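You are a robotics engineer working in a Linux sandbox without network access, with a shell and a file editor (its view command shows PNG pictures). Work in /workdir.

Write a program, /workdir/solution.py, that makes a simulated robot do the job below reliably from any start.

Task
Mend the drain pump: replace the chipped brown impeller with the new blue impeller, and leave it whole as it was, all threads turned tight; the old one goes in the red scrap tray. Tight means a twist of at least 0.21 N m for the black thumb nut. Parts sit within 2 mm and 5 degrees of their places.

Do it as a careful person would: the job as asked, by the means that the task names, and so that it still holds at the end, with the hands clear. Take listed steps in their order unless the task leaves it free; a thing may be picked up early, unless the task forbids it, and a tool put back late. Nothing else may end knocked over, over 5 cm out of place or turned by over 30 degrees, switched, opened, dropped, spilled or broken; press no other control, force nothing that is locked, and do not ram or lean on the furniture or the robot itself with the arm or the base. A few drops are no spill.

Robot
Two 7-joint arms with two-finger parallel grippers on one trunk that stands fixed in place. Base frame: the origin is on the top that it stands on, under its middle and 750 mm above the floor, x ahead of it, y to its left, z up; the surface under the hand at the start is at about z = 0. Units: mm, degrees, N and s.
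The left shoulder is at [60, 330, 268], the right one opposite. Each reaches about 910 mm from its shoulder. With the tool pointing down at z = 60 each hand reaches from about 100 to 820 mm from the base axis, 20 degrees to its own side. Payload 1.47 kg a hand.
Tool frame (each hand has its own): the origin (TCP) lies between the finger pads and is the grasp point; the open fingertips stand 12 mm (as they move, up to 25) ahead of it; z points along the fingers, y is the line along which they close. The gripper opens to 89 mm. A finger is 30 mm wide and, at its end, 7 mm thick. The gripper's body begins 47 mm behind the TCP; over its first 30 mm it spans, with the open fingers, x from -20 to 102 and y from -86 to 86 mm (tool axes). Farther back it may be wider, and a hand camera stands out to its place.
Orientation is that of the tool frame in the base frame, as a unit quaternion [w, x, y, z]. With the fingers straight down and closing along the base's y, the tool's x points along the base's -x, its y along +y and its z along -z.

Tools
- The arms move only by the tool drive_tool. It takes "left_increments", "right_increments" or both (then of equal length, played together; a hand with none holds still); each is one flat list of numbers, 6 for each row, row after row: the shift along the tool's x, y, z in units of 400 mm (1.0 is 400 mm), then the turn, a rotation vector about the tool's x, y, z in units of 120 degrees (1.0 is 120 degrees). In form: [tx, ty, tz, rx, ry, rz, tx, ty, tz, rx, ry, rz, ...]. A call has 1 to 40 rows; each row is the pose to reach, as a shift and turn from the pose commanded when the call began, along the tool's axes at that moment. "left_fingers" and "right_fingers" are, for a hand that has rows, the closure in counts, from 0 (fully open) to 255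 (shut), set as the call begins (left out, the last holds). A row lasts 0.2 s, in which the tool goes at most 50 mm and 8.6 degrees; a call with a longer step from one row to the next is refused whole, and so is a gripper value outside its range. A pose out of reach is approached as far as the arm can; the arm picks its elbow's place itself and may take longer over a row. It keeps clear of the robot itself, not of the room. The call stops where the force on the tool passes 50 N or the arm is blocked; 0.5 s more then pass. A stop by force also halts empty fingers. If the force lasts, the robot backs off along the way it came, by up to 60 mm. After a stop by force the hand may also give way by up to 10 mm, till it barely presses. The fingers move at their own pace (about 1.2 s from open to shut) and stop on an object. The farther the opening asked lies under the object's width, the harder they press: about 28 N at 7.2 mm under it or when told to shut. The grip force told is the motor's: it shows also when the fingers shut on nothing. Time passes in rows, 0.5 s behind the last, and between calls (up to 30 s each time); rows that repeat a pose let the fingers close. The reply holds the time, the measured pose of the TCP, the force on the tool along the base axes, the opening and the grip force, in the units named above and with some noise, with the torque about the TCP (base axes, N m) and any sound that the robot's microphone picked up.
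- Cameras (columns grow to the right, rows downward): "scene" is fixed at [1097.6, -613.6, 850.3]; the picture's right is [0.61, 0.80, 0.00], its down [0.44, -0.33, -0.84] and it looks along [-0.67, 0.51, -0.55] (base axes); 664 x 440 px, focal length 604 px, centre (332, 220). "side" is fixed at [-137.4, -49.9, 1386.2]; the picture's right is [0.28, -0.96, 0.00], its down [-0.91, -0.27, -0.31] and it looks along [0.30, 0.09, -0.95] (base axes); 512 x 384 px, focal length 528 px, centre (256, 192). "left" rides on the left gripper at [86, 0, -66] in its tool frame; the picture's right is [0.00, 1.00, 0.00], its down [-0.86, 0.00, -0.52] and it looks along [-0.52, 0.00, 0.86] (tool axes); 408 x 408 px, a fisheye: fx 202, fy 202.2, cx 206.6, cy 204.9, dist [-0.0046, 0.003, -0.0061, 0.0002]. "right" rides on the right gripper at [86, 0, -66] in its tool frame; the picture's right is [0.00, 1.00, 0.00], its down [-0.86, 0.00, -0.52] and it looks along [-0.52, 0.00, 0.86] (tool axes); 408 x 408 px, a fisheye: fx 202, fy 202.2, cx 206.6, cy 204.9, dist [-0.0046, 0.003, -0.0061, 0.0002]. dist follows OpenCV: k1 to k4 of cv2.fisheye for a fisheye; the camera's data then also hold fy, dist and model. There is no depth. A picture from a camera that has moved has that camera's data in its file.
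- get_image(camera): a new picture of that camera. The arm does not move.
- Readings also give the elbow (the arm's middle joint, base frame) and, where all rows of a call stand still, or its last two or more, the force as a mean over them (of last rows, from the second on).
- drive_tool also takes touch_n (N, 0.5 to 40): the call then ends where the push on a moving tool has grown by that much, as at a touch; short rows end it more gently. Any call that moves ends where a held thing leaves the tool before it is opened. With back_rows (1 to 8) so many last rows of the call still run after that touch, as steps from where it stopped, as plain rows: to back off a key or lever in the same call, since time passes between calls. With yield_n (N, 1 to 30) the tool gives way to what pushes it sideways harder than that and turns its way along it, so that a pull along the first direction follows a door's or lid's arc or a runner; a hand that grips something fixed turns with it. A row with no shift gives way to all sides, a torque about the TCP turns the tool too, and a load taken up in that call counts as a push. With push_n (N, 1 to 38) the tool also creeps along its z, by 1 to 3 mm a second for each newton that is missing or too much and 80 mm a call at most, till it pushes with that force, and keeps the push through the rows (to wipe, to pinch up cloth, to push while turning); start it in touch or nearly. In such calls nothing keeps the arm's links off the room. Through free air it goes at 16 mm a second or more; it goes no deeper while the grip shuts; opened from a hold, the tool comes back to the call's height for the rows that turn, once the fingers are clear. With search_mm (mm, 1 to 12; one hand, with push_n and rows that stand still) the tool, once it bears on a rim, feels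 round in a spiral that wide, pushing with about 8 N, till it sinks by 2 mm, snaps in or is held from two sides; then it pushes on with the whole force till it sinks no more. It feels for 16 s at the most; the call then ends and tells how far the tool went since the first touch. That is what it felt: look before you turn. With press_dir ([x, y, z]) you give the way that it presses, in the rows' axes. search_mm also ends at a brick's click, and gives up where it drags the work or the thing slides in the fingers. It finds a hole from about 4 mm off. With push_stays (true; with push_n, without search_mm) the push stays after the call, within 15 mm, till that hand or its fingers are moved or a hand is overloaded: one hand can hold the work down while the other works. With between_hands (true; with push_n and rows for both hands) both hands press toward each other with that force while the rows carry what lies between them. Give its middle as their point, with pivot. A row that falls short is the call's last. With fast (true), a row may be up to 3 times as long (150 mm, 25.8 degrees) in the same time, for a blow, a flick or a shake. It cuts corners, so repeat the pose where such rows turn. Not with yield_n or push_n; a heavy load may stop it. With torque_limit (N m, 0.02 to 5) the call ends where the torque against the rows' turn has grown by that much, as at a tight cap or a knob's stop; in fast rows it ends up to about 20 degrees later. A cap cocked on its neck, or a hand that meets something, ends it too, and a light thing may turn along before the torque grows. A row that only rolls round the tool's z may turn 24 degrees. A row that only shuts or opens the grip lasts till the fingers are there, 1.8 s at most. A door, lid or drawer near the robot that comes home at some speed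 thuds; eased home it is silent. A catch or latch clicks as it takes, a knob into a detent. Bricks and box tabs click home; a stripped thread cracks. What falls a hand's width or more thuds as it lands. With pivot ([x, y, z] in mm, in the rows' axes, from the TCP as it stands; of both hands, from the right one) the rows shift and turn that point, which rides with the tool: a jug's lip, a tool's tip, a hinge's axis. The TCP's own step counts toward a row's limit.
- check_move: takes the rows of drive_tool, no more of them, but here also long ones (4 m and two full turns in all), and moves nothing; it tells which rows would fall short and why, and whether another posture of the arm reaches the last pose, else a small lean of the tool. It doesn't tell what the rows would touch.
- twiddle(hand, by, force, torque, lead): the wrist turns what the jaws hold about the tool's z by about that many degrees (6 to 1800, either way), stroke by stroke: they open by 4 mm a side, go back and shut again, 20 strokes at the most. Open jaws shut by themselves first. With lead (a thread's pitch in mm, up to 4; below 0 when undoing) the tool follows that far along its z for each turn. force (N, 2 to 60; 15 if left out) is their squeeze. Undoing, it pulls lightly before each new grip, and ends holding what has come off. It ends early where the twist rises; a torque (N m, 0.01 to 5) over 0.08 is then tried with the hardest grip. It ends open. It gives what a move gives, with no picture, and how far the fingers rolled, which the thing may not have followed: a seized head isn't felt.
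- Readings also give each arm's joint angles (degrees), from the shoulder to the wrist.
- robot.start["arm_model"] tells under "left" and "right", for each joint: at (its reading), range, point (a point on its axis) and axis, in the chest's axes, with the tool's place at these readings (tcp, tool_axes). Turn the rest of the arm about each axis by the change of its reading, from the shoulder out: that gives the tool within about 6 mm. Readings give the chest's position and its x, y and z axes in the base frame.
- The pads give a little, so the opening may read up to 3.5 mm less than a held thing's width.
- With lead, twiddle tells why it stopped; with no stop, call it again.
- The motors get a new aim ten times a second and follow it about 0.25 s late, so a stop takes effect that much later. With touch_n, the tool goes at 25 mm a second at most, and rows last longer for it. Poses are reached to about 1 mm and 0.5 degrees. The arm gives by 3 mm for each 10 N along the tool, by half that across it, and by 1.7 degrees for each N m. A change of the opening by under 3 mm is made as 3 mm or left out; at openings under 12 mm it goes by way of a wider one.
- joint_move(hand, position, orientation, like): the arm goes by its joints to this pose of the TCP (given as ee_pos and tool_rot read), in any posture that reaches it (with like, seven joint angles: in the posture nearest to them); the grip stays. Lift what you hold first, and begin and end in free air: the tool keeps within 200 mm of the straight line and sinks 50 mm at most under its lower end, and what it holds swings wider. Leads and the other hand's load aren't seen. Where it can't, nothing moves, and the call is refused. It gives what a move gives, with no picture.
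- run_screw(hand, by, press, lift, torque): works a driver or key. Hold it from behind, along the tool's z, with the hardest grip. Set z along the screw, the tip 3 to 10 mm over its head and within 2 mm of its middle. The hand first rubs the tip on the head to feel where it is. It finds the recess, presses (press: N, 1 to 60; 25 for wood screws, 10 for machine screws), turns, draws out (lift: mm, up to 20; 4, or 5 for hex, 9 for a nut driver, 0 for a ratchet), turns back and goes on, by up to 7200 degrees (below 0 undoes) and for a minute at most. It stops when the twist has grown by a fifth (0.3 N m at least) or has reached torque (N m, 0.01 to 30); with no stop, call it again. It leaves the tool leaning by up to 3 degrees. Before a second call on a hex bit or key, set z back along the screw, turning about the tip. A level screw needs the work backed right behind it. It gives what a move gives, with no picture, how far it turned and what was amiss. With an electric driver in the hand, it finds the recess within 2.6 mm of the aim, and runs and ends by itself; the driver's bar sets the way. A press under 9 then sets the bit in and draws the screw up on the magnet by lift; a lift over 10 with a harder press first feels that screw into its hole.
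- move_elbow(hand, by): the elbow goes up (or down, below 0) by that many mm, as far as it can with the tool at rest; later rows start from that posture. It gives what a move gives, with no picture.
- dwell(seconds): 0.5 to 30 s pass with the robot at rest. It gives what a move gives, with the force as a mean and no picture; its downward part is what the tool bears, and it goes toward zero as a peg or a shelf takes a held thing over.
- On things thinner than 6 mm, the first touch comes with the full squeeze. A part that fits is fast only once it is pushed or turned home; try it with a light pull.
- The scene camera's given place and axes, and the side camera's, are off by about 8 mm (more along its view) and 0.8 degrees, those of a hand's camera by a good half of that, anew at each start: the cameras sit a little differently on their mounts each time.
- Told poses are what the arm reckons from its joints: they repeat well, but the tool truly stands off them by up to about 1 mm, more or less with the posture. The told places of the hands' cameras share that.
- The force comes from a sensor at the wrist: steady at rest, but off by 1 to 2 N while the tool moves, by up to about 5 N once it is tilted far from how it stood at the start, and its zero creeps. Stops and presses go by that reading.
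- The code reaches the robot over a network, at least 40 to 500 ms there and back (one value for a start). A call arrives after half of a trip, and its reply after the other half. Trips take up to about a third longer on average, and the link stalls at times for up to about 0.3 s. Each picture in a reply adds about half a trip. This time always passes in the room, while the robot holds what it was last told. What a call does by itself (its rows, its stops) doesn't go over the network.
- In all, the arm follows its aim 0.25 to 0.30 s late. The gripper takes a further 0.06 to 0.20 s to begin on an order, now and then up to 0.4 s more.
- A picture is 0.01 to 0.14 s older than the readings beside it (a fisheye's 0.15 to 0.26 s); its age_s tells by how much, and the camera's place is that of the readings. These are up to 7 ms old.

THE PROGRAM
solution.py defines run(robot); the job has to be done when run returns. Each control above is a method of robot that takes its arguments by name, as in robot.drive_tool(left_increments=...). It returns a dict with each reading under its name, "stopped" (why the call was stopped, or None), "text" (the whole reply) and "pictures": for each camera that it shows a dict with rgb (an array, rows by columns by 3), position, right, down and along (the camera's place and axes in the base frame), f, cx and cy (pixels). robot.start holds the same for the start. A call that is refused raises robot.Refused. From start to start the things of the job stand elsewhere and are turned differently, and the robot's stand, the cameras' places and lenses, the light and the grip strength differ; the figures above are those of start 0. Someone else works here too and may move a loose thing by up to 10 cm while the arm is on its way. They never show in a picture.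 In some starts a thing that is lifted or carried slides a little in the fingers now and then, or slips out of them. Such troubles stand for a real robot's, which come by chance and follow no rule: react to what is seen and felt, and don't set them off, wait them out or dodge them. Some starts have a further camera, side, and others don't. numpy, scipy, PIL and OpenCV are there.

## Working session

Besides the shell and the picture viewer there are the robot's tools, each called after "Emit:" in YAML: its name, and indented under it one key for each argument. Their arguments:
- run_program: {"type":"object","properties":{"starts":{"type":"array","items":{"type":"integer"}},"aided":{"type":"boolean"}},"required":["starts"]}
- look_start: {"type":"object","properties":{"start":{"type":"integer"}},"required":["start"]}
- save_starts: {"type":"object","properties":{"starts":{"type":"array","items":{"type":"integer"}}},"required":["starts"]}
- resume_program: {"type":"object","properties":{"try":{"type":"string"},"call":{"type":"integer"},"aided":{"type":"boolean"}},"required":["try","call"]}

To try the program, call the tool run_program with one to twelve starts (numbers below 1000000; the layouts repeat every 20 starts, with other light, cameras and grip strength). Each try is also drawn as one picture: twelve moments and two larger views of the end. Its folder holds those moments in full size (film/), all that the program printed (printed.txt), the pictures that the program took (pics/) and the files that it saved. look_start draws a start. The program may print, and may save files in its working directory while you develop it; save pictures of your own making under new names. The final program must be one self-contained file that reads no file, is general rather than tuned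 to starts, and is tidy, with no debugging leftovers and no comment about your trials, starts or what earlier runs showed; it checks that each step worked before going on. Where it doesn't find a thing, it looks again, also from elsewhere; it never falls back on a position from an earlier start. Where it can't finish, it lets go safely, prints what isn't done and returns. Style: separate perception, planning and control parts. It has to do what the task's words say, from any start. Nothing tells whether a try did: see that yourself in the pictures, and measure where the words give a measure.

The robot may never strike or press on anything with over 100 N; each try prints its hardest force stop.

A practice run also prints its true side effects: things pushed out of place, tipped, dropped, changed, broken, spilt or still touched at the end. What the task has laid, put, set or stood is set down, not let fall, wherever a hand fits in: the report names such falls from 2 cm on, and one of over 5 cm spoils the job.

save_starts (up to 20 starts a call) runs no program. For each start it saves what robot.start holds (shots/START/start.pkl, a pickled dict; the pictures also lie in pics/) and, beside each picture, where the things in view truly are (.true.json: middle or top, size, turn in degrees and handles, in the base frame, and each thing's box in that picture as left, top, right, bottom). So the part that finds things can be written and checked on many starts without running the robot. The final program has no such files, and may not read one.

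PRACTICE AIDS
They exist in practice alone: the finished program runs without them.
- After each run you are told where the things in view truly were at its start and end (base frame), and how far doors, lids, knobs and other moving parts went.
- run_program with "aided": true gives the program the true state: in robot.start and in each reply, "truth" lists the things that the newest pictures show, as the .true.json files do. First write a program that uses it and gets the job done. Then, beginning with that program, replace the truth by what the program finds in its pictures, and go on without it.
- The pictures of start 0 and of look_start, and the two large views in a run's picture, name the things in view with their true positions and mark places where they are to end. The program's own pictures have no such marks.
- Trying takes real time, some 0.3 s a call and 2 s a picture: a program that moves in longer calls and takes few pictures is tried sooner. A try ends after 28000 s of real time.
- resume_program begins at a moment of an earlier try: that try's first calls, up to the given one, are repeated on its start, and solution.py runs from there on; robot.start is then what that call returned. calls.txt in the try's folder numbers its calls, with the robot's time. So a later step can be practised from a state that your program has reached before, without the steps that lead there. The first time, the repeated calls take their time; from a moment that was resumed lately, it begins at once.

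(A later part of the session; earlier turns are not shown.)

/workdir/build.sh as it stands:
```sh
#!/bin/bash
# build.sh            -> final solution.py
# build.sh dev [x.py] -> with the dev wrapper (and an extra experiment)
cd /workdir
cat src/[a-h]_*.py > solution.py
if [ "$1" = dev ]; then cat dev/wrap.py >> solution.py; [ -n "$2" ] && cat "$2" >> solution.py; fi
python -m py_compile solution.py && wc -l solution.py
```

View /workdir/v/m.png

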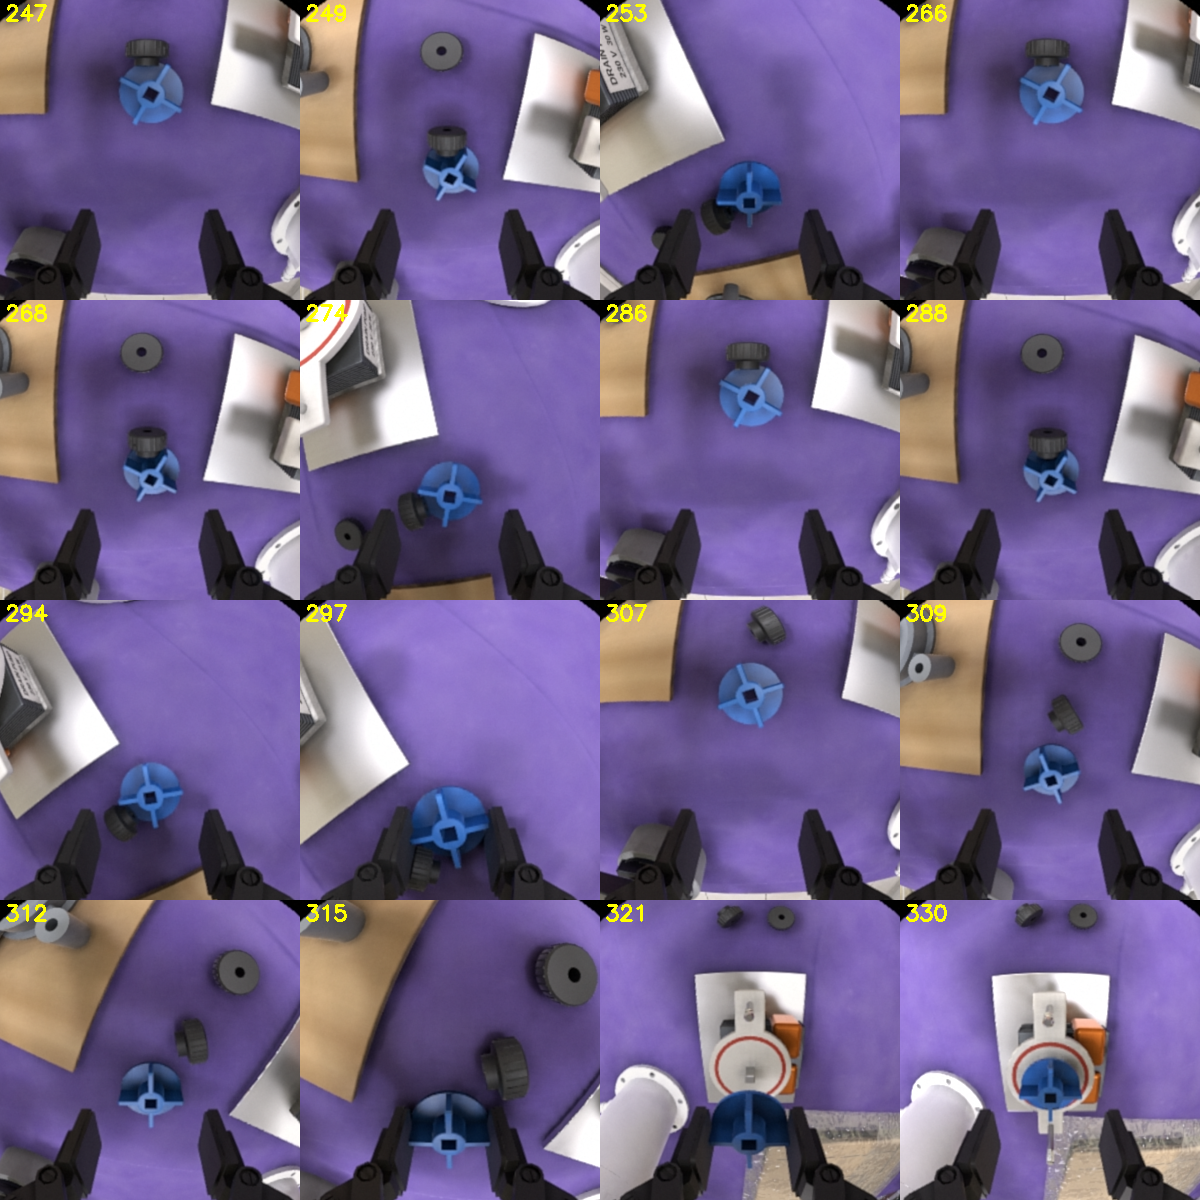

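```bash
cd /workdir; cp solution.py solution_023_final.py; ./build.sh dev
```

```text
2269 solution.py
```

Emit:
run_program:
  starts: [135,136,137,138,139,140,141,142,143,144,145,146]
  aided: true

```text
start 135: the program ran to its end; ended at 1180 s after 360 calls; force stops 0; side effects: none; picture: runs/024_start135/film.png
truly, at the start (base frame, mm): pump motor middle [250.0, -139.0, 59.0], turned -138.0 degrees; new blue impeller middle [325.0, 23.0, 18.0], turned 108.0 degrees; pump cover middle [243.0, -127.0, 98.0], turned -138.0 degrees; black thumb nut middle [293.0, -100.0, 114.0], turned -138.0 degrees; black thumb nut middle [211.0, -173.0, 114.0], turned -138.0 degrees; chipped brown impeller middle [250.0, -139.0, 82.0], turned -138.0 degrees; scrap top [299.0, 316.0, 4.0], turned -104.0 degrees; pump parts board middle [347.0, 78.0, 4.0], turned -93.0 degrees; drain pump leaflet middle [598.0, 114.0, 133.0], turned -93.0 degrees
truly, at the end (base frame, mm): pump motor middle [249.0, -138.0, 59.0], turned -138.0 degrees; new blue impeller middle [249.0, -138.0, 82.0], turned 132.0 degrees; pump cover middle [243.0, -126.0, 98.0], turned -137.0 degrees; black thumb nut middle [292.0, -99.0, 114.0], turned 132.0 degrees; black thumb nut middle [211.0, -173.0, 114.0], turned 154.0 degrees; chipped brown impeller middle [299.0, 316.0, 14.0], turned 135.0 degrees; scrap top [299.0, 316.0, 4.0], turned -104.0 degrees; pump parts board middle [347.0, 78.0, 4.0], turned -93.0 degrees; drain pump leaflet middle [598.0, 114.0, 133.0], turned -93.0 degrees; red scrap tray middle [299.0, 316.0, 15.0], turned -104.0 degrees; bagged beige trousers middle [402.0, -523.0, 29.0], turned -103.0 degrees; open laundry bag middle [415.0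, -527.0, 21.0]; folded sarong middle [403.0, -524.0, 9.0], turned -103.0 degrees
truly, parts that move: perfume bottle trigger turns from 0 (shut) to 16 (open) degrees: -0 at the start, -0 to -0 on the way, -0 at the end
Trying to take off the cover: the cover slipped out of the fingers.
The pump is mended.

start 136: the program ran to its end; ended at 1299 s after 362 calls; force stops 0; side effects: none; picture: runs/024_start136/film.png
truly, at the start (base frame, mm): pump motor middle [217.0, -235.0, 59.0], turned -59.0 degrees; new blue impeller middle [227.0, 67.0, 18.0], turned -167.0 degrees; pump cover middle [204.0, -239.0, 98.0], turned -59.0 degrees; black thumb nut middle [187.0, -185.0, 114.0], turned -59.0 degrees; black thumb nut middle [244.0, -280.0, 114.0], turned -59.0 degrees; scrap top [260.0, 252.0, 4.0], turned -110.0 degrees; drain pump leaflet middle [544.0, 116.0, 133.0], turned -94.0 degrees; pump parts board middle [290.0, 40.0, 4.0], turned -90.0 degrees; perfume bottle trigger middle [662.0, -238.0, 29.0], turned to -0.0 degrees (shut 0.0, open 16.0); bagged beige trousers middle [352.0, -573.0, 29.0], turned -103.0 degrees; open laundry bag middle [365.0, -577.0, 21.0]; perfume spray bottle middle [629.0, -307.0, 29.0], turned 173.0 degrees; folded sarong middle [353.0, -574.0, 9.0], turned -103.0 degrees
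truly, at the end (base frame, mm): pump motor middle [217.0, -235.0, 59.0], turned -59.0 degrees; new blue impeller middle [217.0, -235.0, 82.0], turned 121.0 degrees; pump cover middle [205.0, -239.0, 98.0], turned -60.0 degrees; black thumb nut middle [188.0, -185.0, 114.0], turned -67.0 degrees; black thumb nut middle [244.0, -279.0, 114.0], turned -46.0 degrees; chipped brown impeller middle [261.0, 253.0, 14.0], turned -165.0 degrees; scrap top [260.0, 252.0, 4.0], turned -110.0 degrees; drain pump leaflet middle [544.0, 116.0, 133.0], turned -94.0 degrees; pump parts board middle [290.0, 40.0, 4.0], turned -90.0 degrees; red scrap tray middle [260.0, 252.0, 15.0], turned -110.0 degrees; bagged beige trousers middle [352.0, -573.0, 29.0], turned -103.0 degrees; open laundry bag middle [365.0, -577.0, 21.0]; folded sarong middle [353.0, -574.0, 9.0], turned -103.0 degrees
truly, parts that move: perfume bottle trigger turns from 0 (shut) to 16 (open) degrees: -0 at the start, -0 to -0 on the way, -0 at the end
Trying to screw on the first thumb nut: the thumb nut no longer lies where it was seen.
The pump is mended.

start 137: the program ran to its end; ended at 1290 s after 360 calls; force stops 0; side effects: none; picture: runs/024_start137/film.png
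truly, at the start (base frame, mm): pump motor middle [349.0, -165.0, 59.0], turned -56.0 degrees; new blue impeller middle [208.0, 70.0, 16.0], turned 162.0 degrees; pump cover middle [336.0, -170.0, 98.0], turned -56.0 degrees; black thumb nut middle [316.0, -117.0, 114.0], turned -56.0 degrees; black thumb nut middle [378.0, -208.0, 114.0], turned -56.0 degrees; scrap top [257.0, 232.0, 4.0], turned -90.0 degrees; drain pump leaflet middle [560.0, 50.0, 133.0], turned -90.0 degrees; pump parts board middle [307.0, 47.0, 4.0], turned -91.0 degrees; bagged beige trousers middle [352.0, -573.0, 29.0], turned -103.0 degrees; perfume spray bottle middle [629.0, -307.0, 29.0], turned 173.0 degrees; red scrap tray middle [257.0, 232.0, 15.0], turned -90.0 degrees; open laundry bag middle [365.0, -577.0, 21.0]; folded sarong middle [353.0, -574.0, 9.0], turned -103.0 degrees; paper slip middle [624.0, -470.0, 1.0], its own corners [[616.0, -428.0, 0.0], [588.0, -493.0, 0.0], [632.0, -512.0, 0.0], [660.0, -448.0, 0.0]], 100% lying open
truly, at the end (base frame, mm): pump motor middle [348.0, -165.0, 59.0], turned -56.0 degrees; pump cover middle [335.0, -171.0, 98.0], turned -55.0 degrees; black thumb nut middle [316.0, -117.0, 114.0], turned -48.0 degrees; black thumb nut middle [378.0, -208.0, 114.0], turned -147.0 degrees; chipped brown impeller middle [257.0, 233.0, 14.0], turned -161.0 degrees; scrap top [257.0, 232.0, 4.0], turned -90.0 degrees; pump parts board middle [307.0, 47.0, 4.0], turned -91.0 degrees; drain pump leaflet middle [560.0, 50.0, 133.0], turned -90.0 degrees; red scrap tray middle [257.0, 232.0, 15.0], turned -90.0 degrees; bagged beige trousers middle [352.0, -573.0, 29.0], turned -103.0 degrees; open laundry bag middle [365.0, -577.0, 21.0];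 folded sarong middle [353.0, -574.0, 9.0], turned -103.0 degrees
truly, parts that move: perfume bottle trigger turns from 0 (shut) to 16 (open) degrees: -0 at the start, -0 to -0 on the way, -0 at the end
Trying to take off the cover: the cover slipped out of the fingers.
The pump is mended.

start 138: the program ran to its end; ended at 1240 s after 352 calls; force stops 0; side effects: none; picture: runs/024_start138/film.png
truly, at the start (base frame, mm): pump motor middle [316.0, -129.0, 59.0], turned -67.0 degrees; new blue impeller middle [239.0, 109.0, 18.0], turned 90.0 degrees; pump cover middle [302.0, -131.0, 98.0], turned -67.0 degrees; black thumb nut middle [293.0, -76.0, 114.0], turned -67.0 degrees; black thumb nut middle [336.0, -177.0, 114.0], turned -67.0 degrees; chipped brown impeller middle [316.0, -129.0, 82.0], turned -67.0 degrees; scrap top [247.0, 271.0, 4.0], turned -81.0 degrees; drain pump leaflet middle [552.0, 114.0, 133.0], turned -93.0 degrees; pump parts board middle [267.0, 90.0, 4.0], turned -90.0 degrees; perfume spray bottle middle [629.0, -257.0, 29.0], turned 173.0 degrees; perfume bottle trigger middle [662.0, -188.0, 29.0], turned to -0.0 degrees (shut 0.0, open 16.0); red scrap tray middle [247.0, 271.0, 15.0], turned -81.0 degrees; bagged beige trousers middle [352.0, -523.0, 29.0], turned -103.0 degrees; open laundry bag middle [365.0, -527.0, 21.0]; paper slip middle [624.0, -420.0, 1.0], its own corners [[616.0, -379.0, 0.0], [588.0, -443.0, 0.0], [632.0, -462.0, 0.0], [660.0, -398.0, 0.0]], 100% lying open; folded sarong middle [353.0, -524.0, 9.0], turned -103.0 degrees
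truly, at the end (base frame, mm): pump motor middle [315.0, -129.0, 59.0], turned -67.0 degrees; new blue impeller middle [315.0, -129.0, 82.0], turned 23.0 degrees; pump cover middle [302.0, -131.0, 98.0], turned -67.0 degrees; black thumb nut middle [293.0, -75.0, 114.0], turned -132.0 degrees; black thumb nut middle [336.0, -176.0, 115.0], turned -166.0 degrees; chipped brown impeller middle [267.0, 273.0, 14.0], turned -148.0 degrees; scrap top [247.0, 271.0, 4.0], turned -81.0 degrees; drain pump leaflet middle [552.0, 114.0, 133.0], turned -93.0 degrees; pump parts board middle [267.0, 90.0, 4.0], turned -90.0 degrees; red scrap tray middle [247.0, 271.0, 15.0], turned -81.0 degrees; bagged beige trousers middle [352.0, -523.0, 29.0], turned -103.0 degrees; open laundry bag middle [365.0, -527.0, 21.0]; folded sarong middle [353.0, -524.0, 9.0], turned -103.0 degrees
truly, parts that move: perfume bottle trigger turns from 0 (shut) to 16 (open) degrees: -0 at the start, -0 to -0 on the way, -0 at the end
Trying to take off the cover: the cover slipped out of the fingers.
The pump is mended.

start 139: the program ran to its end; ended at 1170 s after 332 calls; force stops 0; side effects: none; picture: runs/024_start139/film.png
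truly, at the start (base frame, mm): pump motor middle [268.0, -219.0, 59.0], turned -102.0 degrees; new blue impeller middle [250.0, 58.0, 18.0], turned 51.0 degrees; pump cover middle [255.0, -213.0, 98.0], turned -102.0 degrees; black thumb nut middle [280.0, -162.0, 114.0], turned -102.0 degrees; black thumb nut middle [257.0, -270.0, 114.0], turned -102.0 degrees; scrap top [262.0, 251.0, 4.0], turned -87.0 degrees; drain pump leaflet middle [548.0, 88.0, 133.0], turned -87.0 degrees; bagged beige trousers middle [352.0, -573.0, 29.0], turned -103.0 degrees; open laundry bag middle [365.0, -577.0, 21.0]; pump parts board middle [265.0, 56.0, 4.0], turned -84.0 degrees; folded sarong middle [353.0, -574.0, 9.0], turned -103.0 degrees; perfume bottle trigger middle [662.0, -238.0, 29.0], turned to -0.0 degrees (shut 0.0, open 16.0)
truly, at the end (base frame, mm): pump motor middle [268.0, -219.0, 59.0], turned -103.0 degrees; new blue impeller middle [268.0, -219.0, 82.0], turned 77.0 degrees; pump cover middle [255.0, -213.0, 98.0], turned -103.0 degrees; black thumb nut middle [280.0, -162.0, 114.0], turned -129.0 degrees; black thumb nut middle [256.0, -269.0, 114.0], turned -44.0 degrees; chipped brown impeller middle [262.0, 250.0, 14.0], turned -150.0 degrees; scrap top [262.0, 251.0, 4.0], turned -87.0 degrees; drain pump leaflet middle [548.0, 88.0, 133.0], turned -87.0 degrees; pump parts board middle [265.0, 56.0, 4.0], turned -84.0 degrees; red scrap tray middle [262.0, 251.0, 15.0], turned -87.0 degrees; bagged beige trousers middle [352.0, -573.0, 29.0], turned -103.0 degrees; open laundry bag middle [365.0, -577.0, 21.0]; folded sarong middle [353.0, -574.0, 9.0], turned -103.0 degrees
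truly, parts that move: perfume bottle trigger turns from 0 (shut) to 16 (open) degrees: -0 at the start, -0 to -0 on the way, -0 at the end
The pump is mended.

start 140: the program ran to its end; ended at 1212 s after 325 calls; force stops 0; side effects: none; picture: runs/024_start140/film.png
truly, at the start (base frame, mm): pump motor middle [260.0, -136.0, 59.0], turned -94.0 degrees; new blue impeller middle [274.0, 43.0, 18.0], turned 172.0 degrees; pump cover middle [246.0, -132.0, 98.0], turned -94.0 degrees; black thumb nut middle [263.0, -78.0, 114.0], turned -94.0 degrees; black thumb nut middle [256.0, -187.0, 114.0], turned -94.0 degrees; chipped brown impeller middle [260.0, -136.0, 82.0], turned -94.0 degrees; scrap top [259.0, 316.0, 4.0], turned -79.0 degrees; drain pump leaflet middle [560.0, 100.0, 133.0], turned -90.0 degrees; pump parts board middle [258.0, 82.0, 4.0], turned -78.0 degrees; perfume spray bottle middle [629.0, -257.0, 29.0], turned 173.0 degrees; red scrap tray middle [259.0, 316.0, 15.0], turned -79.0 degrees; bagged beige trousers middle [352.0, -523.0, 29.0], turned -103.0 degrees; open laundry bag middle [365.0, -527.0, 21.0]; folded sarong middle [353.0, -524.0, 9.0], turned -103.0 degrees; paper slip middle [624.0, -420.0, 1.0], its own corners [[616.0, -379.0, 0.0], [588.0, -443.0, 0.0], [632.0, -462.0, 0.0], [660.0, -398.0, 0.0]], 100% lying open
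truly, at the end (base frame, mm): pump motor middle [260.0, -136.0, 59.0], turned -94.0 degrees; new blue impeller middle [260.0, -136.0, 82.0], turned 177.0 degrees; pump cover middle [247.0, -132.0, 98.0], turned -93.0 degrees; black thumb nut middle [263.0, -78.0, 114.0], turned -131.0 degrees; black thumb nut middle [256.0, -187.0, 114.0], turned -59.0 degrees; chipped brown impeller middle [259.0, 316.0, 14.0], turned -165.0 degrees; scrap top [259.0, 316.0, 4.0], turned -79.0 degrees; drain pump leaflet middle [560.0, 100.0, 133.0], turned -90.0 degrees; pump parts board middle [258.0, 82.0, 4.0], turned -78.0 degrees; red scrap tray middle [259.0, 316.0, 15.0], turned -79.0 degrees; bagged beige trousers middle [352.0, -523.0, 29.0], turned -103.0 degrees; open laundry bag middle [365.0, -527.0, 21.0]; folded sarong middle [353.0, -524.0, 9.0], turned -103.0 degrees
truly, parts that move: perfume bottle trigger turns from 0 (shut) to 16 (open) degrees: -0 at the start, -0 to -0 on the way, -0 at the end
The pump is mended.

start 141: the program ran to its end; ended at 1346 s after 392 calls; force stops 0; side effects: none; picture: runs/024_start141/film.png
truly, at the start (base frame, mm): pump motor middle [218.0, -201.0, 59.0], turned -35.0 degrees; new blue impeller middle [242.0, 74.0, 18.0], turned 22.0 degrees; pump cover middle [208.0, -210.0, 98.0], turned -35.0 degrees; black thumb nut middle [170.0, -168.0, 114.0], turned -35.0 degrees; black thumb nut middle [260.0, -230.0, 114.0], turned -35.0 degrees; chipped brown impeller middle [218.0, -201.0, 82.0], turned -35.0 degrees; scrap top [266.0, 269.0, 4.0], turned -86.0 degrees; drain pump leaflet middle [550.0, 90.0, 133.0], turned -90.0 degrees; pump parts board middle [299.0, 49.0, 4.0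], turned -80.0 degrees; bagged beige trousers middle [352.0, -573.0, 29.0], turned -103.0 degrees; open laundry bag middle [365.0, -577.0, 21.0]; folded sarong middle [353.0, -574.0, 9.0], turned -103.0 degrees; perfume spray bottle middle [629.0, -307.0, 29.0], turned 173.0 degrees
truly, at the end (base frame, mm): pump motor middle [216.0, -200.0, 59.0], turned -35.0 degrees; new blue impeller middle [217.0, -201.0, 82.0], turned -35.0 degrees; pump cover middle [206.0, -210.0, 98.0], turned -35.0 degrees; black thumb nut middle [169.0, -167.0, 114.0], turned -80.0 degrees; black thumb nut middle [259.0, -230.0, 114.0], turned -80.0 degrees; chipped brown impeller middle [267.0, 267.0, 14.0], turned -135.0 degrees; scrap top [266.0, 269.0, 4.0], turned -86.0 degrees; drain pump leaflet middle [550.0, 90.0, 133.0], turned -90.0 degrees; pump parts board middle [299.0, 49.0, 4.0], turned -80.0 degrees; red scrap tray middle [266.0, 269.0, 15.0], turned -86.0 degrees; bagged beige trousers middle [352.0, -573.0, 29.0], turned -103.0 degrees; open laundry bag middle [365.0, -577.0, 21.0]; folded sarong middle [353.0, -574.0, 9.0], turned -103.0 degrees
truly, parts that move: perfume bottle trigger turns from 0 (shut) to 16 (open) degrees: -0 at the start, -0 to -0 on the way, -0 at the end
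Trying to take off the cover: the cover slipped out of the fingers.
Trying to take off the cover: the cover doesn't come away freely.
The pump is mended.

start 142: the program ran to its end; ended at 1182 s after 329 calls; force stops 0; side effects: none; picture: runs/024_start142/film.png
truly, at the start (base frame, mm): pump motor middle [288.0, -138.0, 59.0], turned -45.0 degrees; new blue impeller middle [334.0, 47.0, 18.0], turned -136.0 degrees; pump cover middle [276.0, -146.0, 98.0], turned -45.0 degrees; black thumb nut middle [247.0, -97.0, 114.0], turned -45.0 degrees; black thumb nut middle [325.0, -175.0, 114.0], turned -45.0 degrees; chipped brown impeller middle [288.0, -138.0, 82.0], turned -45.0 degrees; scrap top [256.0, 318.0, 4.0], turned -88.0 degrees; drain pump leaflet middle [546.0, 103.0, 133.0], turned -87.0 degrees; pump parts board middle [302.0, 93.0, 4.0], turned -100.0 degrees; perfume spray bottle middle [629.0, -257.0, 29.0], turned 173.0 degrees; perfume bottle trigger middle [662.0, -188.0, 29.0], turned to -0.0 degrees (shut 0.0, open 16.0); bagged beige trousers middle [352.0, -523.0, 29.0], turned -103.0 degrees; open laundry bag middle [365.0, -527.0, 21.0]; folded sarong middle [353.0, -524.0, 9.0], turned -103.0 degrees; paper slip middle [624.0, -420.0, 1.0], its own corners [[616.0, -379.0, 0.0], [588.0, -443.0, 0.0], [632.0, -462.0, 0.0], [660.0, -398.0, 0.0]], 100% lying open; red scrap tray middle [256.0, 318.0, 15.0], turned -88.0 degrees
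truly, at the end (base frame, mm): pump motor middle [288.0, -138.0, 59.0], turned -45.0 degrees; new blue impeller middle [288.0, -138.0, 82.0], turned 134.0 degrees; pump cover middle [276.0, -146.0, 98.0], turned -46.0 degrees; black thumb nut middle [247.0, -97.0, 114.0], turned -84.0 degrees; black thumb nut middle [325.0, -175.0, 114.0], turned -144.0 degrees; chipped brown impeller middle [276.0, 319.0, 14.0], turned 180.0 degrees; scrap top [256.0, 318.0, 4.0], turned -88.0 degrees; drain pump leaflet middle [546.0, 103.0, 133.0], turned -87.0 degrees; pump parts board middle [302.0, 93.0, 4.0], turned -100.0 degrees; red scrap tray middle [256.0, 318.0, 15.0], turned -88.0 degrees; bagged beige trousers middle [352.0, -523.0, 29.0], turned -103.0 degrees; open laundry bag middle [365.0, -527.0, 21.0]; folded sarong middle [353.0, -524.0, 9.0], turned -103.0 degrees
truly, parts that move: perfume bottle trigger turns from 0 (shut) to 16 (open) degrees: -0 at the start, -0 to -0 on the way, -0 at the end
The pump is mended.

start 143: the program ran to its end; ended at 1177 s after 346 calls; force stops 0; side effects: none; picture: runs/024_start143/film.png
truly, at the start (base frame, mm): pump motor middle [328.0, -230.0, 59.0], turned -144.0 degrees; new blue impeller middle [250.0, 26.0, 18.0], turned 130.0 degrees; pump cover middle [323.0, -217.0, 98.0], turned -144.0 degrees; black thumb nut middle [375.0, -196.0, 114.0], turned -144.0 degrees; black thumb nut middle [286.0, -260.0, 114.0], turned -144.0 degrees; chipped brown impeller middle [328.0, -230.0, 82.0], turned -144.0 degrees; scrap top [262.0, 259.0, 4.0], turned -78.0 degrees; drain pump leaflet middle [564.0, 76.0, 133.0], turned -90.0 degrees; bagged beige trousers middle [352.0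, -573.0, 29.0], turned -103.0 degrees; open laundry bag middle [365.0, -577.0, 21.0]; perfume spray bottle middle [629.0, -307.0, 29.0], turned 173.0 degrees; folded sarong middle [353.0, -574.0, 9.0], turned -103.0 degrees; pump parts board middle [246.0, 22.0, 4.0], turned -82.0 degrees; paper slip middle [624.0, -470.0, 1.0], its own corners [[616.0, -428.0, 0.0], [588.0, -493.0, 0.0], [632.0, -512.0, 0.0], [660.0, -448.0, 0.0]], 100% lying open
truly, at the end (base frame, mm): pump motor middle [327.0, -224.0, 59.0], turned -141.0 degrees; new blue impeller middle [327.0, -225.0, 82.0], turned 129.0 degrees; pump cover middle [321.0, -212.0, 98.0], turned -141.0 degrees; black thumb nut middle [372.0, -188.0, 114.0], turned -169.0 degrees; black thumb nut middle [287.0, -257.0, 114.0], turned -160.0 degrees; chipped brown impeller middle [261.0, 258.0, 14.0], turned 45.0 degrees; scrap top [262.0, 259.0, 4.0], turned -78.0 degrees; drain pump leaflet middle [564.0, 76.0, 133.0], turned -90.0 degrees; red scrap tray middle [262.0, 259.0, 15.0], turned -78.0 degrees; pump parts board middle [246.0, 22.0, 4.0], turned -82.0 degrees; bagged beige trousers middle [352.0, -573.0, 29.0], turned -103.0 degrees; open laundry bag middle [365.0, -577.0, 21.0]; folded sarong middle [353.0, -574.0, 9.0], turned -103.0 degrees
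truly, parts that move: perfume bottle trigger turns from 0 (shut) to 16 (open) degrees: -0 at the start, -0 to -0 on the way, -0 at the end
The pump is mended.

start 144: the program ran to its end; ended at 1171 s after 340 calls; force stops 0; side effects: none; picture: runs/024_start144/film.png
truly, at the start (base frame, mm): pump motor middle [225.0, -263.0, 59.0], turned -98.0 degrees; new blue impeller middle [189.0, -5.0, 18.0], turned 91.0 degrees; pump cover middle [212.0, -258.0, 98.0], turned -98.0 degrees; black thumb nut middle [233.0, -206.0, 114.0], turned -98.0 degrees; black thumb nut middle [218.0, -315.0, 114.0], turned -98.0 degrees; scrap top [261.0, 214.0, 4.0], turned -85.0 degrees; drain pump leaflet middle [552.0, 69.0, 133.0], turned -94.0 degrees; bagged beige trousers middle [352.0, -573.0, 29.0], turned -103.0 degrees; open laundry bag middle [365.0, -577.0, 21.0]; folded sarong middle [353.0, -574.0, 9.0], turned -103.0 degrees; pump parts board middle [279.0, 26.0, 4.0], turned -98.0 degrees; paper slip middle [624.0, -470.0, 1.0], its own corners [[616.0, -428.0, 0.0], [588.0, -493.0, 0.0], [632.0, -512.0, 0.0], [660.0, -448.0, 0.0]], 100% lying open; perfume spray bottle middle [629.0, -307.0, 29.0], turned 173.0 degrees; perfume bottle trigger middle [662.0, -238.0, 29.0], turned to -0.0 degrees (shut 0.0, open 16.0)
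truly, at the end (base frame, mm): pump motor middle [216.0, -261.0, 59.0], turned -102.0 degrees; new blue impeller middle [216.0, -261.0, 82.0], turned 168.0 degrees; pump cover middle [204.0, -255.0, 98.0], turned -102.0 degrees; black thumb nut middle [228.0, -204.0, 114.0], turned -139.0 degrees; black thumb nut middle [206.0, -312.0, 114.0], turned -83.0 degrees; chipped brown impeller middle [261.0, 213.0, 14.0], turned -180.0 degrees; scrap top [261.0, 214.0, 4.0], turned -85.0 degrees; drain pump leaflet middle [552.0, 69.0, 133.0], turned -94.0 degrees; red scrap tray middle [261.0, 214.0, 15.0], turned -85.0 degrees; pump parts board middle [279.0, 26.0, 4.0], turned -98.0 degrees; bagged beige trousers middle [352.0, -573.0, 29.0], turned -103.0 degrees; open laundry bag middle [366.0, -577.0, 21.0]; folded sarong middle [353.0, -574.0, 9.0], turned -103.0 degrees
truly, parts that move: perfume bottle trigger turns from 0 (shut) to 16 (open) degrees: -0 at the start, -0 to -0 on the way, -0 at the end
The pump is mended.

start 145: the program ran to its end; ended at 1194 s after 379 calls; force stops 0; side effects: none; picture: runs/024_start145/film.png
truly, at the start (base frame, mm): pump motor middle [246.0, -156.0, 59.0], turned -26.0 degrees; new blue impeller middle [292.0, 130.0, 18.0], turned -112.0 degrees; pump cover middle [238.0, -167.0, 98.0], turned -26.0 degrees; black thumb nut middle [194.0, -131.0, 114.0], turned -26.0 degrees; black thumb nut middle [293.0, -179.0, 114.0], turned -26.0 degrees; chipped brown impeller middle [246.0, -156.0, 82.0], turned -26.0 degrees; scrap top [317.0, 304.0, 4.0], turned -107.0 degrees; pump parts board middle [348.0, 104.0, 4.0], turned -85.0 degrees; drain pump leaflet middle [597.0, 123.0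, 133.0], turned -94.0 degrees; bagged beige trousers middle [402.0, -523.0, 29.0], turned -103.0 degrees; red scrap tray middle [317.0, 304.0, 15.0], turned -107.0 degrees; open laundry bag middle [415.0, -527.0, 21.0]; folded sarong middle [403.0, -524.0, 9.0], turned -103.0 degrees; perfume spray bottle middle [679.0, -257.0, 29.0], turned 173.0 degrees
truly, at the end (base frame, mm): pump motor middle [246.0, -156.0, 59.0], turned -26.0 degrees; new blue impeller middle [246.0, -156.0, 82.0], turned 154.0 degrees; pump cover middle [237.0, -167.0, 98.0], turned -26.0 degrees; black thumb nut middle [194.0, -130.0, 114.0], turned -160.0 degrees; black thumb nut middle [293.0, -179.0, 114.0], turned -49.0 degrees; chipped brown impeller middle [317.0, 304.0, 14.0], turned -165.0 degrees; scrap top [317.0, 304.0, 4.0], turned -107.0 degrees; pump parts board middle [348.0, 104.0, 4.0], turned -85.0 degrees; drain pump leaflet middle [597.0, 123.0, 133.0], turned -94.0 degrees; red scrap tray middle [317.0, 304.0, 15.0], turned -107.0 degrees; bagged beige trousers middle [402.0, -523.0, 29.0], turned -103.0 degrees; open laundry bag middle [415.0, -527.0, 21.0]; folded sarong middle [403.0, -524.0, 9.0], turned -103.0 degrees
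truly, parts that move: perfume bottle trigger turns from 0 (shut) to 16 (open) degrees: -0 at the start, -0 to -0 on the way, -0 at the end
The pump is mended.

start 146: the program ran to its end; ended at 1287 s after 363 calls; force stops 0; side effects: none; picture: runs/024_start146/film.png
truly, at the start (base frame, mm): pump motor middle [223.0, -248.0, 59.0], turned -73.0 degrees; new blue impeller middle [325.0, -33.0, 18.0], turned 151.0 degrees; pump cover middle [209.0, -249.0, 98.0], turned -73.0 degrees; black thumb nut middle [206.0, -193.0, 114.0], turned -73.0 degrees; black thumb nut middle [238.0, -298.0, 114.0], turned -73.0 degrees; scrap top [264.0, 251.0, 4.0], turned -91.0 degrees; drain pump leaflet middle [541.0, 107.0, 133.0], turned -93.0 degrees; bagged beige trousers middle [352.0, -573.0, 29.0], turned -103.0 degrees; pump parts board middle [301.0, 29.0, 4.0], turned -100.0 degrees; open laundry bag middle [365.0, -577.0, 21.0]; folded sarong middle [353.0, -574.0, 9.0], turned -103.0 degrees; paper slip middle [624.0, -470.0, 1.0], its own corners [[616.0, -428.0, 0.0], [588.0, -493.0, 0.0], [632.0, -512.0, 0.0], [660.0, -448.0, 0.0]], 100% lying open; perfume spray bottle middle [629.0, -307.0, 29.0], turned 173.0 degrees; red scrap tray middle [264.0, 251.0, 15.0], turned -91.0 degrees; folded sweater middle [811.0, -582.0, 129.0], turned -97.0 degrees
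truly, at the end (base frame, mm): pump motor middle [223.0, -248.0, 59.0], turned -73.0 degrees; new blue impeller middle [223.0, -248.0, 82.0], turned 16.0 degrees; pump cover middle [210.0, -249.0, 98.0], turned -74.0 degrees; black thumb nut middle [206.0, -192.0, 114.0], turned -93.0 degrees; black thumb nut middle [238.0, -298.0, 114.0], turned -167.0 degrees; chipped brown impeller middle [263.0, 250.0, 14.0], turned -126.0 degrees; scrap top [264.0, 251.0, 4.0], turned -91.0 degrees; drain pump leaflet middle [541.0, 107.0, 133.0], turned -93.0 degrees; pump parts board middle [301.0, 29.0, 4.0], turned -100.0 degrees; red scrap tray middle [264.0, 251.0, 15.0], turned -91.0 degrees; bagged beige trousers middle [352.0, -573.0, 29.0], turned -103.0 degrees; open laundry bag middle [365.0, -577.0, 21.0]; folded sarong middle [353.0, -574.0, 9.0], turned -103.0 degrees
truly, parts that move: perfume bottle trigger turns from 0 (shut) to 16 (open) degrees: -0 at the start, -0 to -0 on the way, -0 at the end
Trying to put the cover back: the cover slipped out of the fingers.
The pump is mended.
```

```bash
cd /workdir; echo 137; grep "pic" runs/024_start137/log.txt | grep "blue" | tail -2 | cut -c1-200; echo; echo 138; grep -n "twidd" runs/024_start138/log.txt | tail -4 | cut -c1-330; grep -E "find_on_pegs|pic" runs/024_start138/log.txt | tail -8 | cut -c1-190; echo; for s in 143 144; do echo $s; grep -E "^==|pic" runs/024_start$s/log.txt | awk '/^==/{print} /pic/{for(i=1;i<=NF;i++) if($i=="motor"){m=$(i+1)" "$(i+2); if(m!=l){print $1,$2,m}; l=m}}' | cut -c1-100; done; echo; cat runs/024_*/log.txt | grep "twidd" | grep "by=1800" | sed 's/.*stopped: //' | sed 's/[0-9]\+ deg.*//' | cut -c1-120 | sort | uniq -c
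```

```text
137
#352 pic70 motor 348,-165,59 -56 0; blue 348,-166,82 125 0; cover 335,-171,98 -55 0; nut 316,-117,114 -48 0; nut 378,-208,114 -144 0; brown 257,233,14 -161 0
#358 pic71 motor 348,-165,59 -56 0; blue 348,-166,82 125 0; cover 335,-171,98 -55 0; nut 316,-117,114 -48 0; nut 378,-208,114 -147 0; brown 257,233,14 -161 0

138
394:#289 t1003 w1775 twidd L0 by=1800.0 force=20.0 lead=1.0 torque=0.32 -> [335.9 -176.3 133.5] y-16.7 t179.4 F [-0.5, -0.2, 0.3] Tz 0.01 op 40.0 J 24 44 -118  fingers rolled: 1045.0 | strokes: 8 | stopped: the twist at the wrist rose to the torque asked for
443:#325 t1117 w1984 twidd L0 by=1800.0 force=20.0 lead=1.0 torque=0.32 -> [293.0 -75.5 136.7] y-37.2 t179.4 F [-0.6, -0.1, 0.3] Tz 0.02 op 41.5 J 20 40 -152  fingers rolled: 1140.0 | strokes: 7
456:#336 t1202 w2146 twidd L0 by=1800.0 force=20.0 lead=1.0 torque=0.32 -> [292.0 -75.3 135.7] y25.7 t179.4 F [-0.7, 0.4, 0.3] Tz 0.01 op 41.2 J 10 50 -85  fingers rolled: 1036.0 | strokes: 8 | stopped: the twist at the wrist rose to the torque asked for
471:#346 t1230 w2189 twidd L0 by=1800.0 force=20.0 lead=1.0 torque=0.32 -> [335.6 -176.0 133.1] y141.5 t179.7 F [-0.5, 0.3, 0.1] Tz 0.02 op 41.5 J 27 41 38  fingers rolled: 1.0 | strokes: 2 | stopped: the twist at the wrist rose to the torque asked for
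#334 pic68 motor 315,-129,59 -67 0; blue 315,-129,82 23 0; cover 302,-131,98 -67 0; nut 293,-75,117 -177 0; nut 336,-177,114 -176 0; brown 267,273,14 -148 0
  * find_on_pegs thumb nut 2.4ag 0.69 0.0s
#341 pic69 motor 315,-129,59 -67 0; blue 315,-129,82 23 0; cover 302,-131,98 -67 0; nut 293,-75,114 -132 0; nut 336,-176,114 -176 0; brown 267,273,14 -148 0
  * find_on_pegs thumb nut 0.5ag 0.72 0.0s
#344 pic70 motor 315,-129,59 -67 0; blue 315,-129,82 23 0; cover 302,-131,98 -67 0; nut 293,-75,114 -132 0; nut 336,-176,114 -176 0; brown 267,273,14 -148 0
  * find_on_pegs thumb nut 0.3ag 0.67 0.1s
#350 pic71 motor 315,-129,59 -67 0; blue 315,-129,82 23 0; cover 302,-131,98 -67 0; nut 293,-75,114 -132 0; nut 336,-176,115 -166 0; brown 267,273,14 -148 0
  * find_on_pegs thumb nut 0.3ag 0.67 0.0s

143
== make room for the left arm #0 w0
== find the pump, the board and the tray #4 w10
#6 pic0 328,-230,59 -144
== find the blue impeller #20 w56
== take off the first thumb nut #30 w75
== take off the second thumb nut #59 w510
== take off the cover #88 w955
== put the brown impeller in the scrap tray #104 w998
== fit the blue impeller #154 w1136
== put the cover back #201 w1240
== screw on the first thumb nut #226 w1295
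== screw on the second thumb nut #276 w1744
#305 pic59 327,-224,59 -141
== check that the first thumb nut is still tight #335 w2178
== take the hands clear #344 w2217
144
== make room for the left arm #0 w0
== find the pump, the board and the tray #4 w11
#6 pic0 225,-263,59 -98
== find the blue impeller #22 w60
== take off the first thumb nut #32 w78
== take off the second thumb nut #61 w519
== take off the cover #89 w906
== put the brown impeller in the scrap tray #106 w949
== fit the blue impeller #155 w1100
== put the cover back #201 w1198
== screw on the first thumb nut #227 w1262
#255 pic50 216,-261,59 -102
== screw on the second thumb nut #276 w1800
== check that the first thumb nut is still tight #329 w2178
== take the hands clear #338 w2217

      1 #251 t849 w1535 twidd L0 by=1800.0 force=20.0 lead=1.0 torque=0.32 -> [256.7 -268.8 136.4] y-73.2 t179.5 F [0.0, 0.1, -0
      1 #253 t891 w1587 twidd L0 by=1800.0 force=20.0 lead=1.0 torque=0.32 -> [257.0 -187.2 136.1] y-73.7 t179.4 F [0.3, 0.2, 0.
      1 #255 t841 w1512 twidd L0 by=1800.0 force=20.0 lead=1.0 torque=0.32 -> [286.0 -260.0 136.6] y-74.4 t179.2 F [0.1, 0.4, -0
      1 #258 t845 w1568 twidd L0 by=1800.0 force=20.0 lead=1.0 torque=0.32 -> [205.6 -311.4 135.7] y58.0 t179.1 F [0.3, 1.0, 0.9
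      1 #259 t860 w1515 twidd L0 by=1800.0 force=20.0 lead=1.0 torque=0.32 -> [324.7 -174.8 137.9] y-65.7 t179.2 F [0.0, -0.7, 0
      1 #262 t840 w1455 twidd L0 by=1800.0 force=20.0 lead=1.0 torque=0.32 -> [293.0 -179.3 135.4] y-76.1 t179.3 F [0.7, 0.1, 0.
      1 #265 t920 w1748 twidd L0 by=1800.0 force=20.0 lead=1.0 torque=0.32 -> [205.3 -311.6 133.4] y57.5 t179.0 F [0.4, 0.4, 1.1
      1 #275 t854 w1461 twidd L0 by=1800.0 force=20.0 lead=1.0 torque=0.32 -> [211.7 -173.1 135.7] y-88.1 t179.2 F [-0.5, 0.1, 0
      1 #275 t912 w1631 twidd L0 by=1800.0 force=20.0 lead=1.0 torque=0.32 -> [293.2 -179.3 133.7] y-76.5 t179.5 F [0.9, 0.1, -0
      1 #279 t918 w1560 twidd L0 by=1800.0 force=20.0 lead=1.0 torque=0.32 -> [336.1 -176.3 136.2] y-66.3 t179.5 F [-0.4, 0.5, 0
      1 #286 t954 w1639 twidd L0 by=1800.0 force=20.0 lead=1.0 torque=0.32 -> [378.3 -207.6 139.1] y-65.2 t179.6 F [0.5, 0.0, 0.
      1 #286 t964 w1613 twidd L0 by=1800.0 force=20.0 lead=1.0 torque=0.32 -> [244.2 -279.8 137.6] y-69.1 t179.2 F [0.8, 0.0, 0.
      1 #289 t953 w1576 twidd L0 by=1800.0 force=20.0 lead=1.0 torque=0.32 -> [237.9 -297.6 136.9] y-73.7 t179.3 F [0.3, -0.1, -
      1 #297 t1088 w2019 twidd L0 by=1800.0 force=20.0 lead=1.0 torque=0.32 -> [263.2 -77.4 137.2] y-38.5 t179.2 F [0.4, 0.2, 0.
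      1 #299 t1047 w1967 twidd L0 by=1800.0 force=20.0 lead=1.0 torque=0.32 -> [280.6 -162.4 136.4] y-78.3 t179.6 F [0.1, 0.2, -
      1 #299 t998 w1691 twidd L0 by=1800.0 force=20.0 lead=1.0 torque=0.32 -> [259.0 -230.0 138.2] y-74.8 t179.4 F [-0.7, -0.9, 
      1 #303 t1059 w1941 twidd L0 by=1800.0 force=20.0 lead=1.0 torque=0.32 -> [246.6 -96.5 136.1] y-40.2 t179.5 F [0.2, -0.1, 0
      1 #305 t1050 w1989 twidd L0 by=1800.0 force=20.0 lead=1.0 torque=0.32 -> [228.1 -204.2 135.1] y-82.6 t179.5 F [0.7, 0.7, 0
      1 #310 t1053 w1989 twidd L0 by=1800.0 force=20.0 lead=1.0 torque=0.32 -> [372.8 -187.8 136.4] y-61.8 t179.3 F [-0.3, 0.1, 
      1 #312 t1073 w1856 twidd L0 by=1800.0 force=20.0 lead=1.0 torque=0.32 -> [259.1 -229.6 135.1] y-75.0 t179.1 F [-0.7, -0.5,
      1 #325 t1117 w1984 twidd L0 by=1800.0 force=20.0 lead=1.0 torque=0.32 -> [293.0 -75.5 136.7] y-37.2 t179.4 F [-0.6, -0.1, 
      1 #328 t1054 w1890 twidd L0 by=1800.0 force=20.0 lead=1.0 torque=0.32 -> [292.8 -98.6 137.6] y-78.3 t179.5 F [-0.3, -0.1, 
      1 #329 t1164 w2064 twidd L0 by=1800.0 force=20.0 lead=1.0 torque=0.32 -> [316.0 -116.2 136.6] y-70.7 t179.2 F [0.3, 0.0, 0
      1 #331 t1172 w2028 twidd L0 by=1800.0 force=20.0 lead=1.0 torque=0.32 -> [187.6 -184.6 137.3] y-84.9 t179.2 F [0.7, 0.8, -
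      1 #332 t1058 w1909 twidd L0 by=1800.0 force=20.0 lead=1.0 torque=0.32 -> [193.8 -130.9 135.8] y-91.0 t179.1 F [0.9, -0.1, 
      1 #333 t1159 w1974 twidd L0 by=1800.0 force=20.0 lead=1.0 torque=0.32 -> [206.3 -192.6 138.8] y-84.6 t179.1 F [0.1, -0.1, 
      1 #347 t1134 w2055 twidd L0 by=1800.0 force=20.0 lead=1.0 torque=0.32 -> [193.9 -130.4 133.7] y-86.9 t178.9 F [1.0, -0.3, 
      1 #359 t1219 w2116 twidd L0 by=1800.0 force=20.0 lead=1.0 torque=0.32 -> [168.6 -167.5 136.2] y-94.9 t179.9 F [-0.9, -1.0,
     36 the twist at the wrist rose to the torque asked for
```

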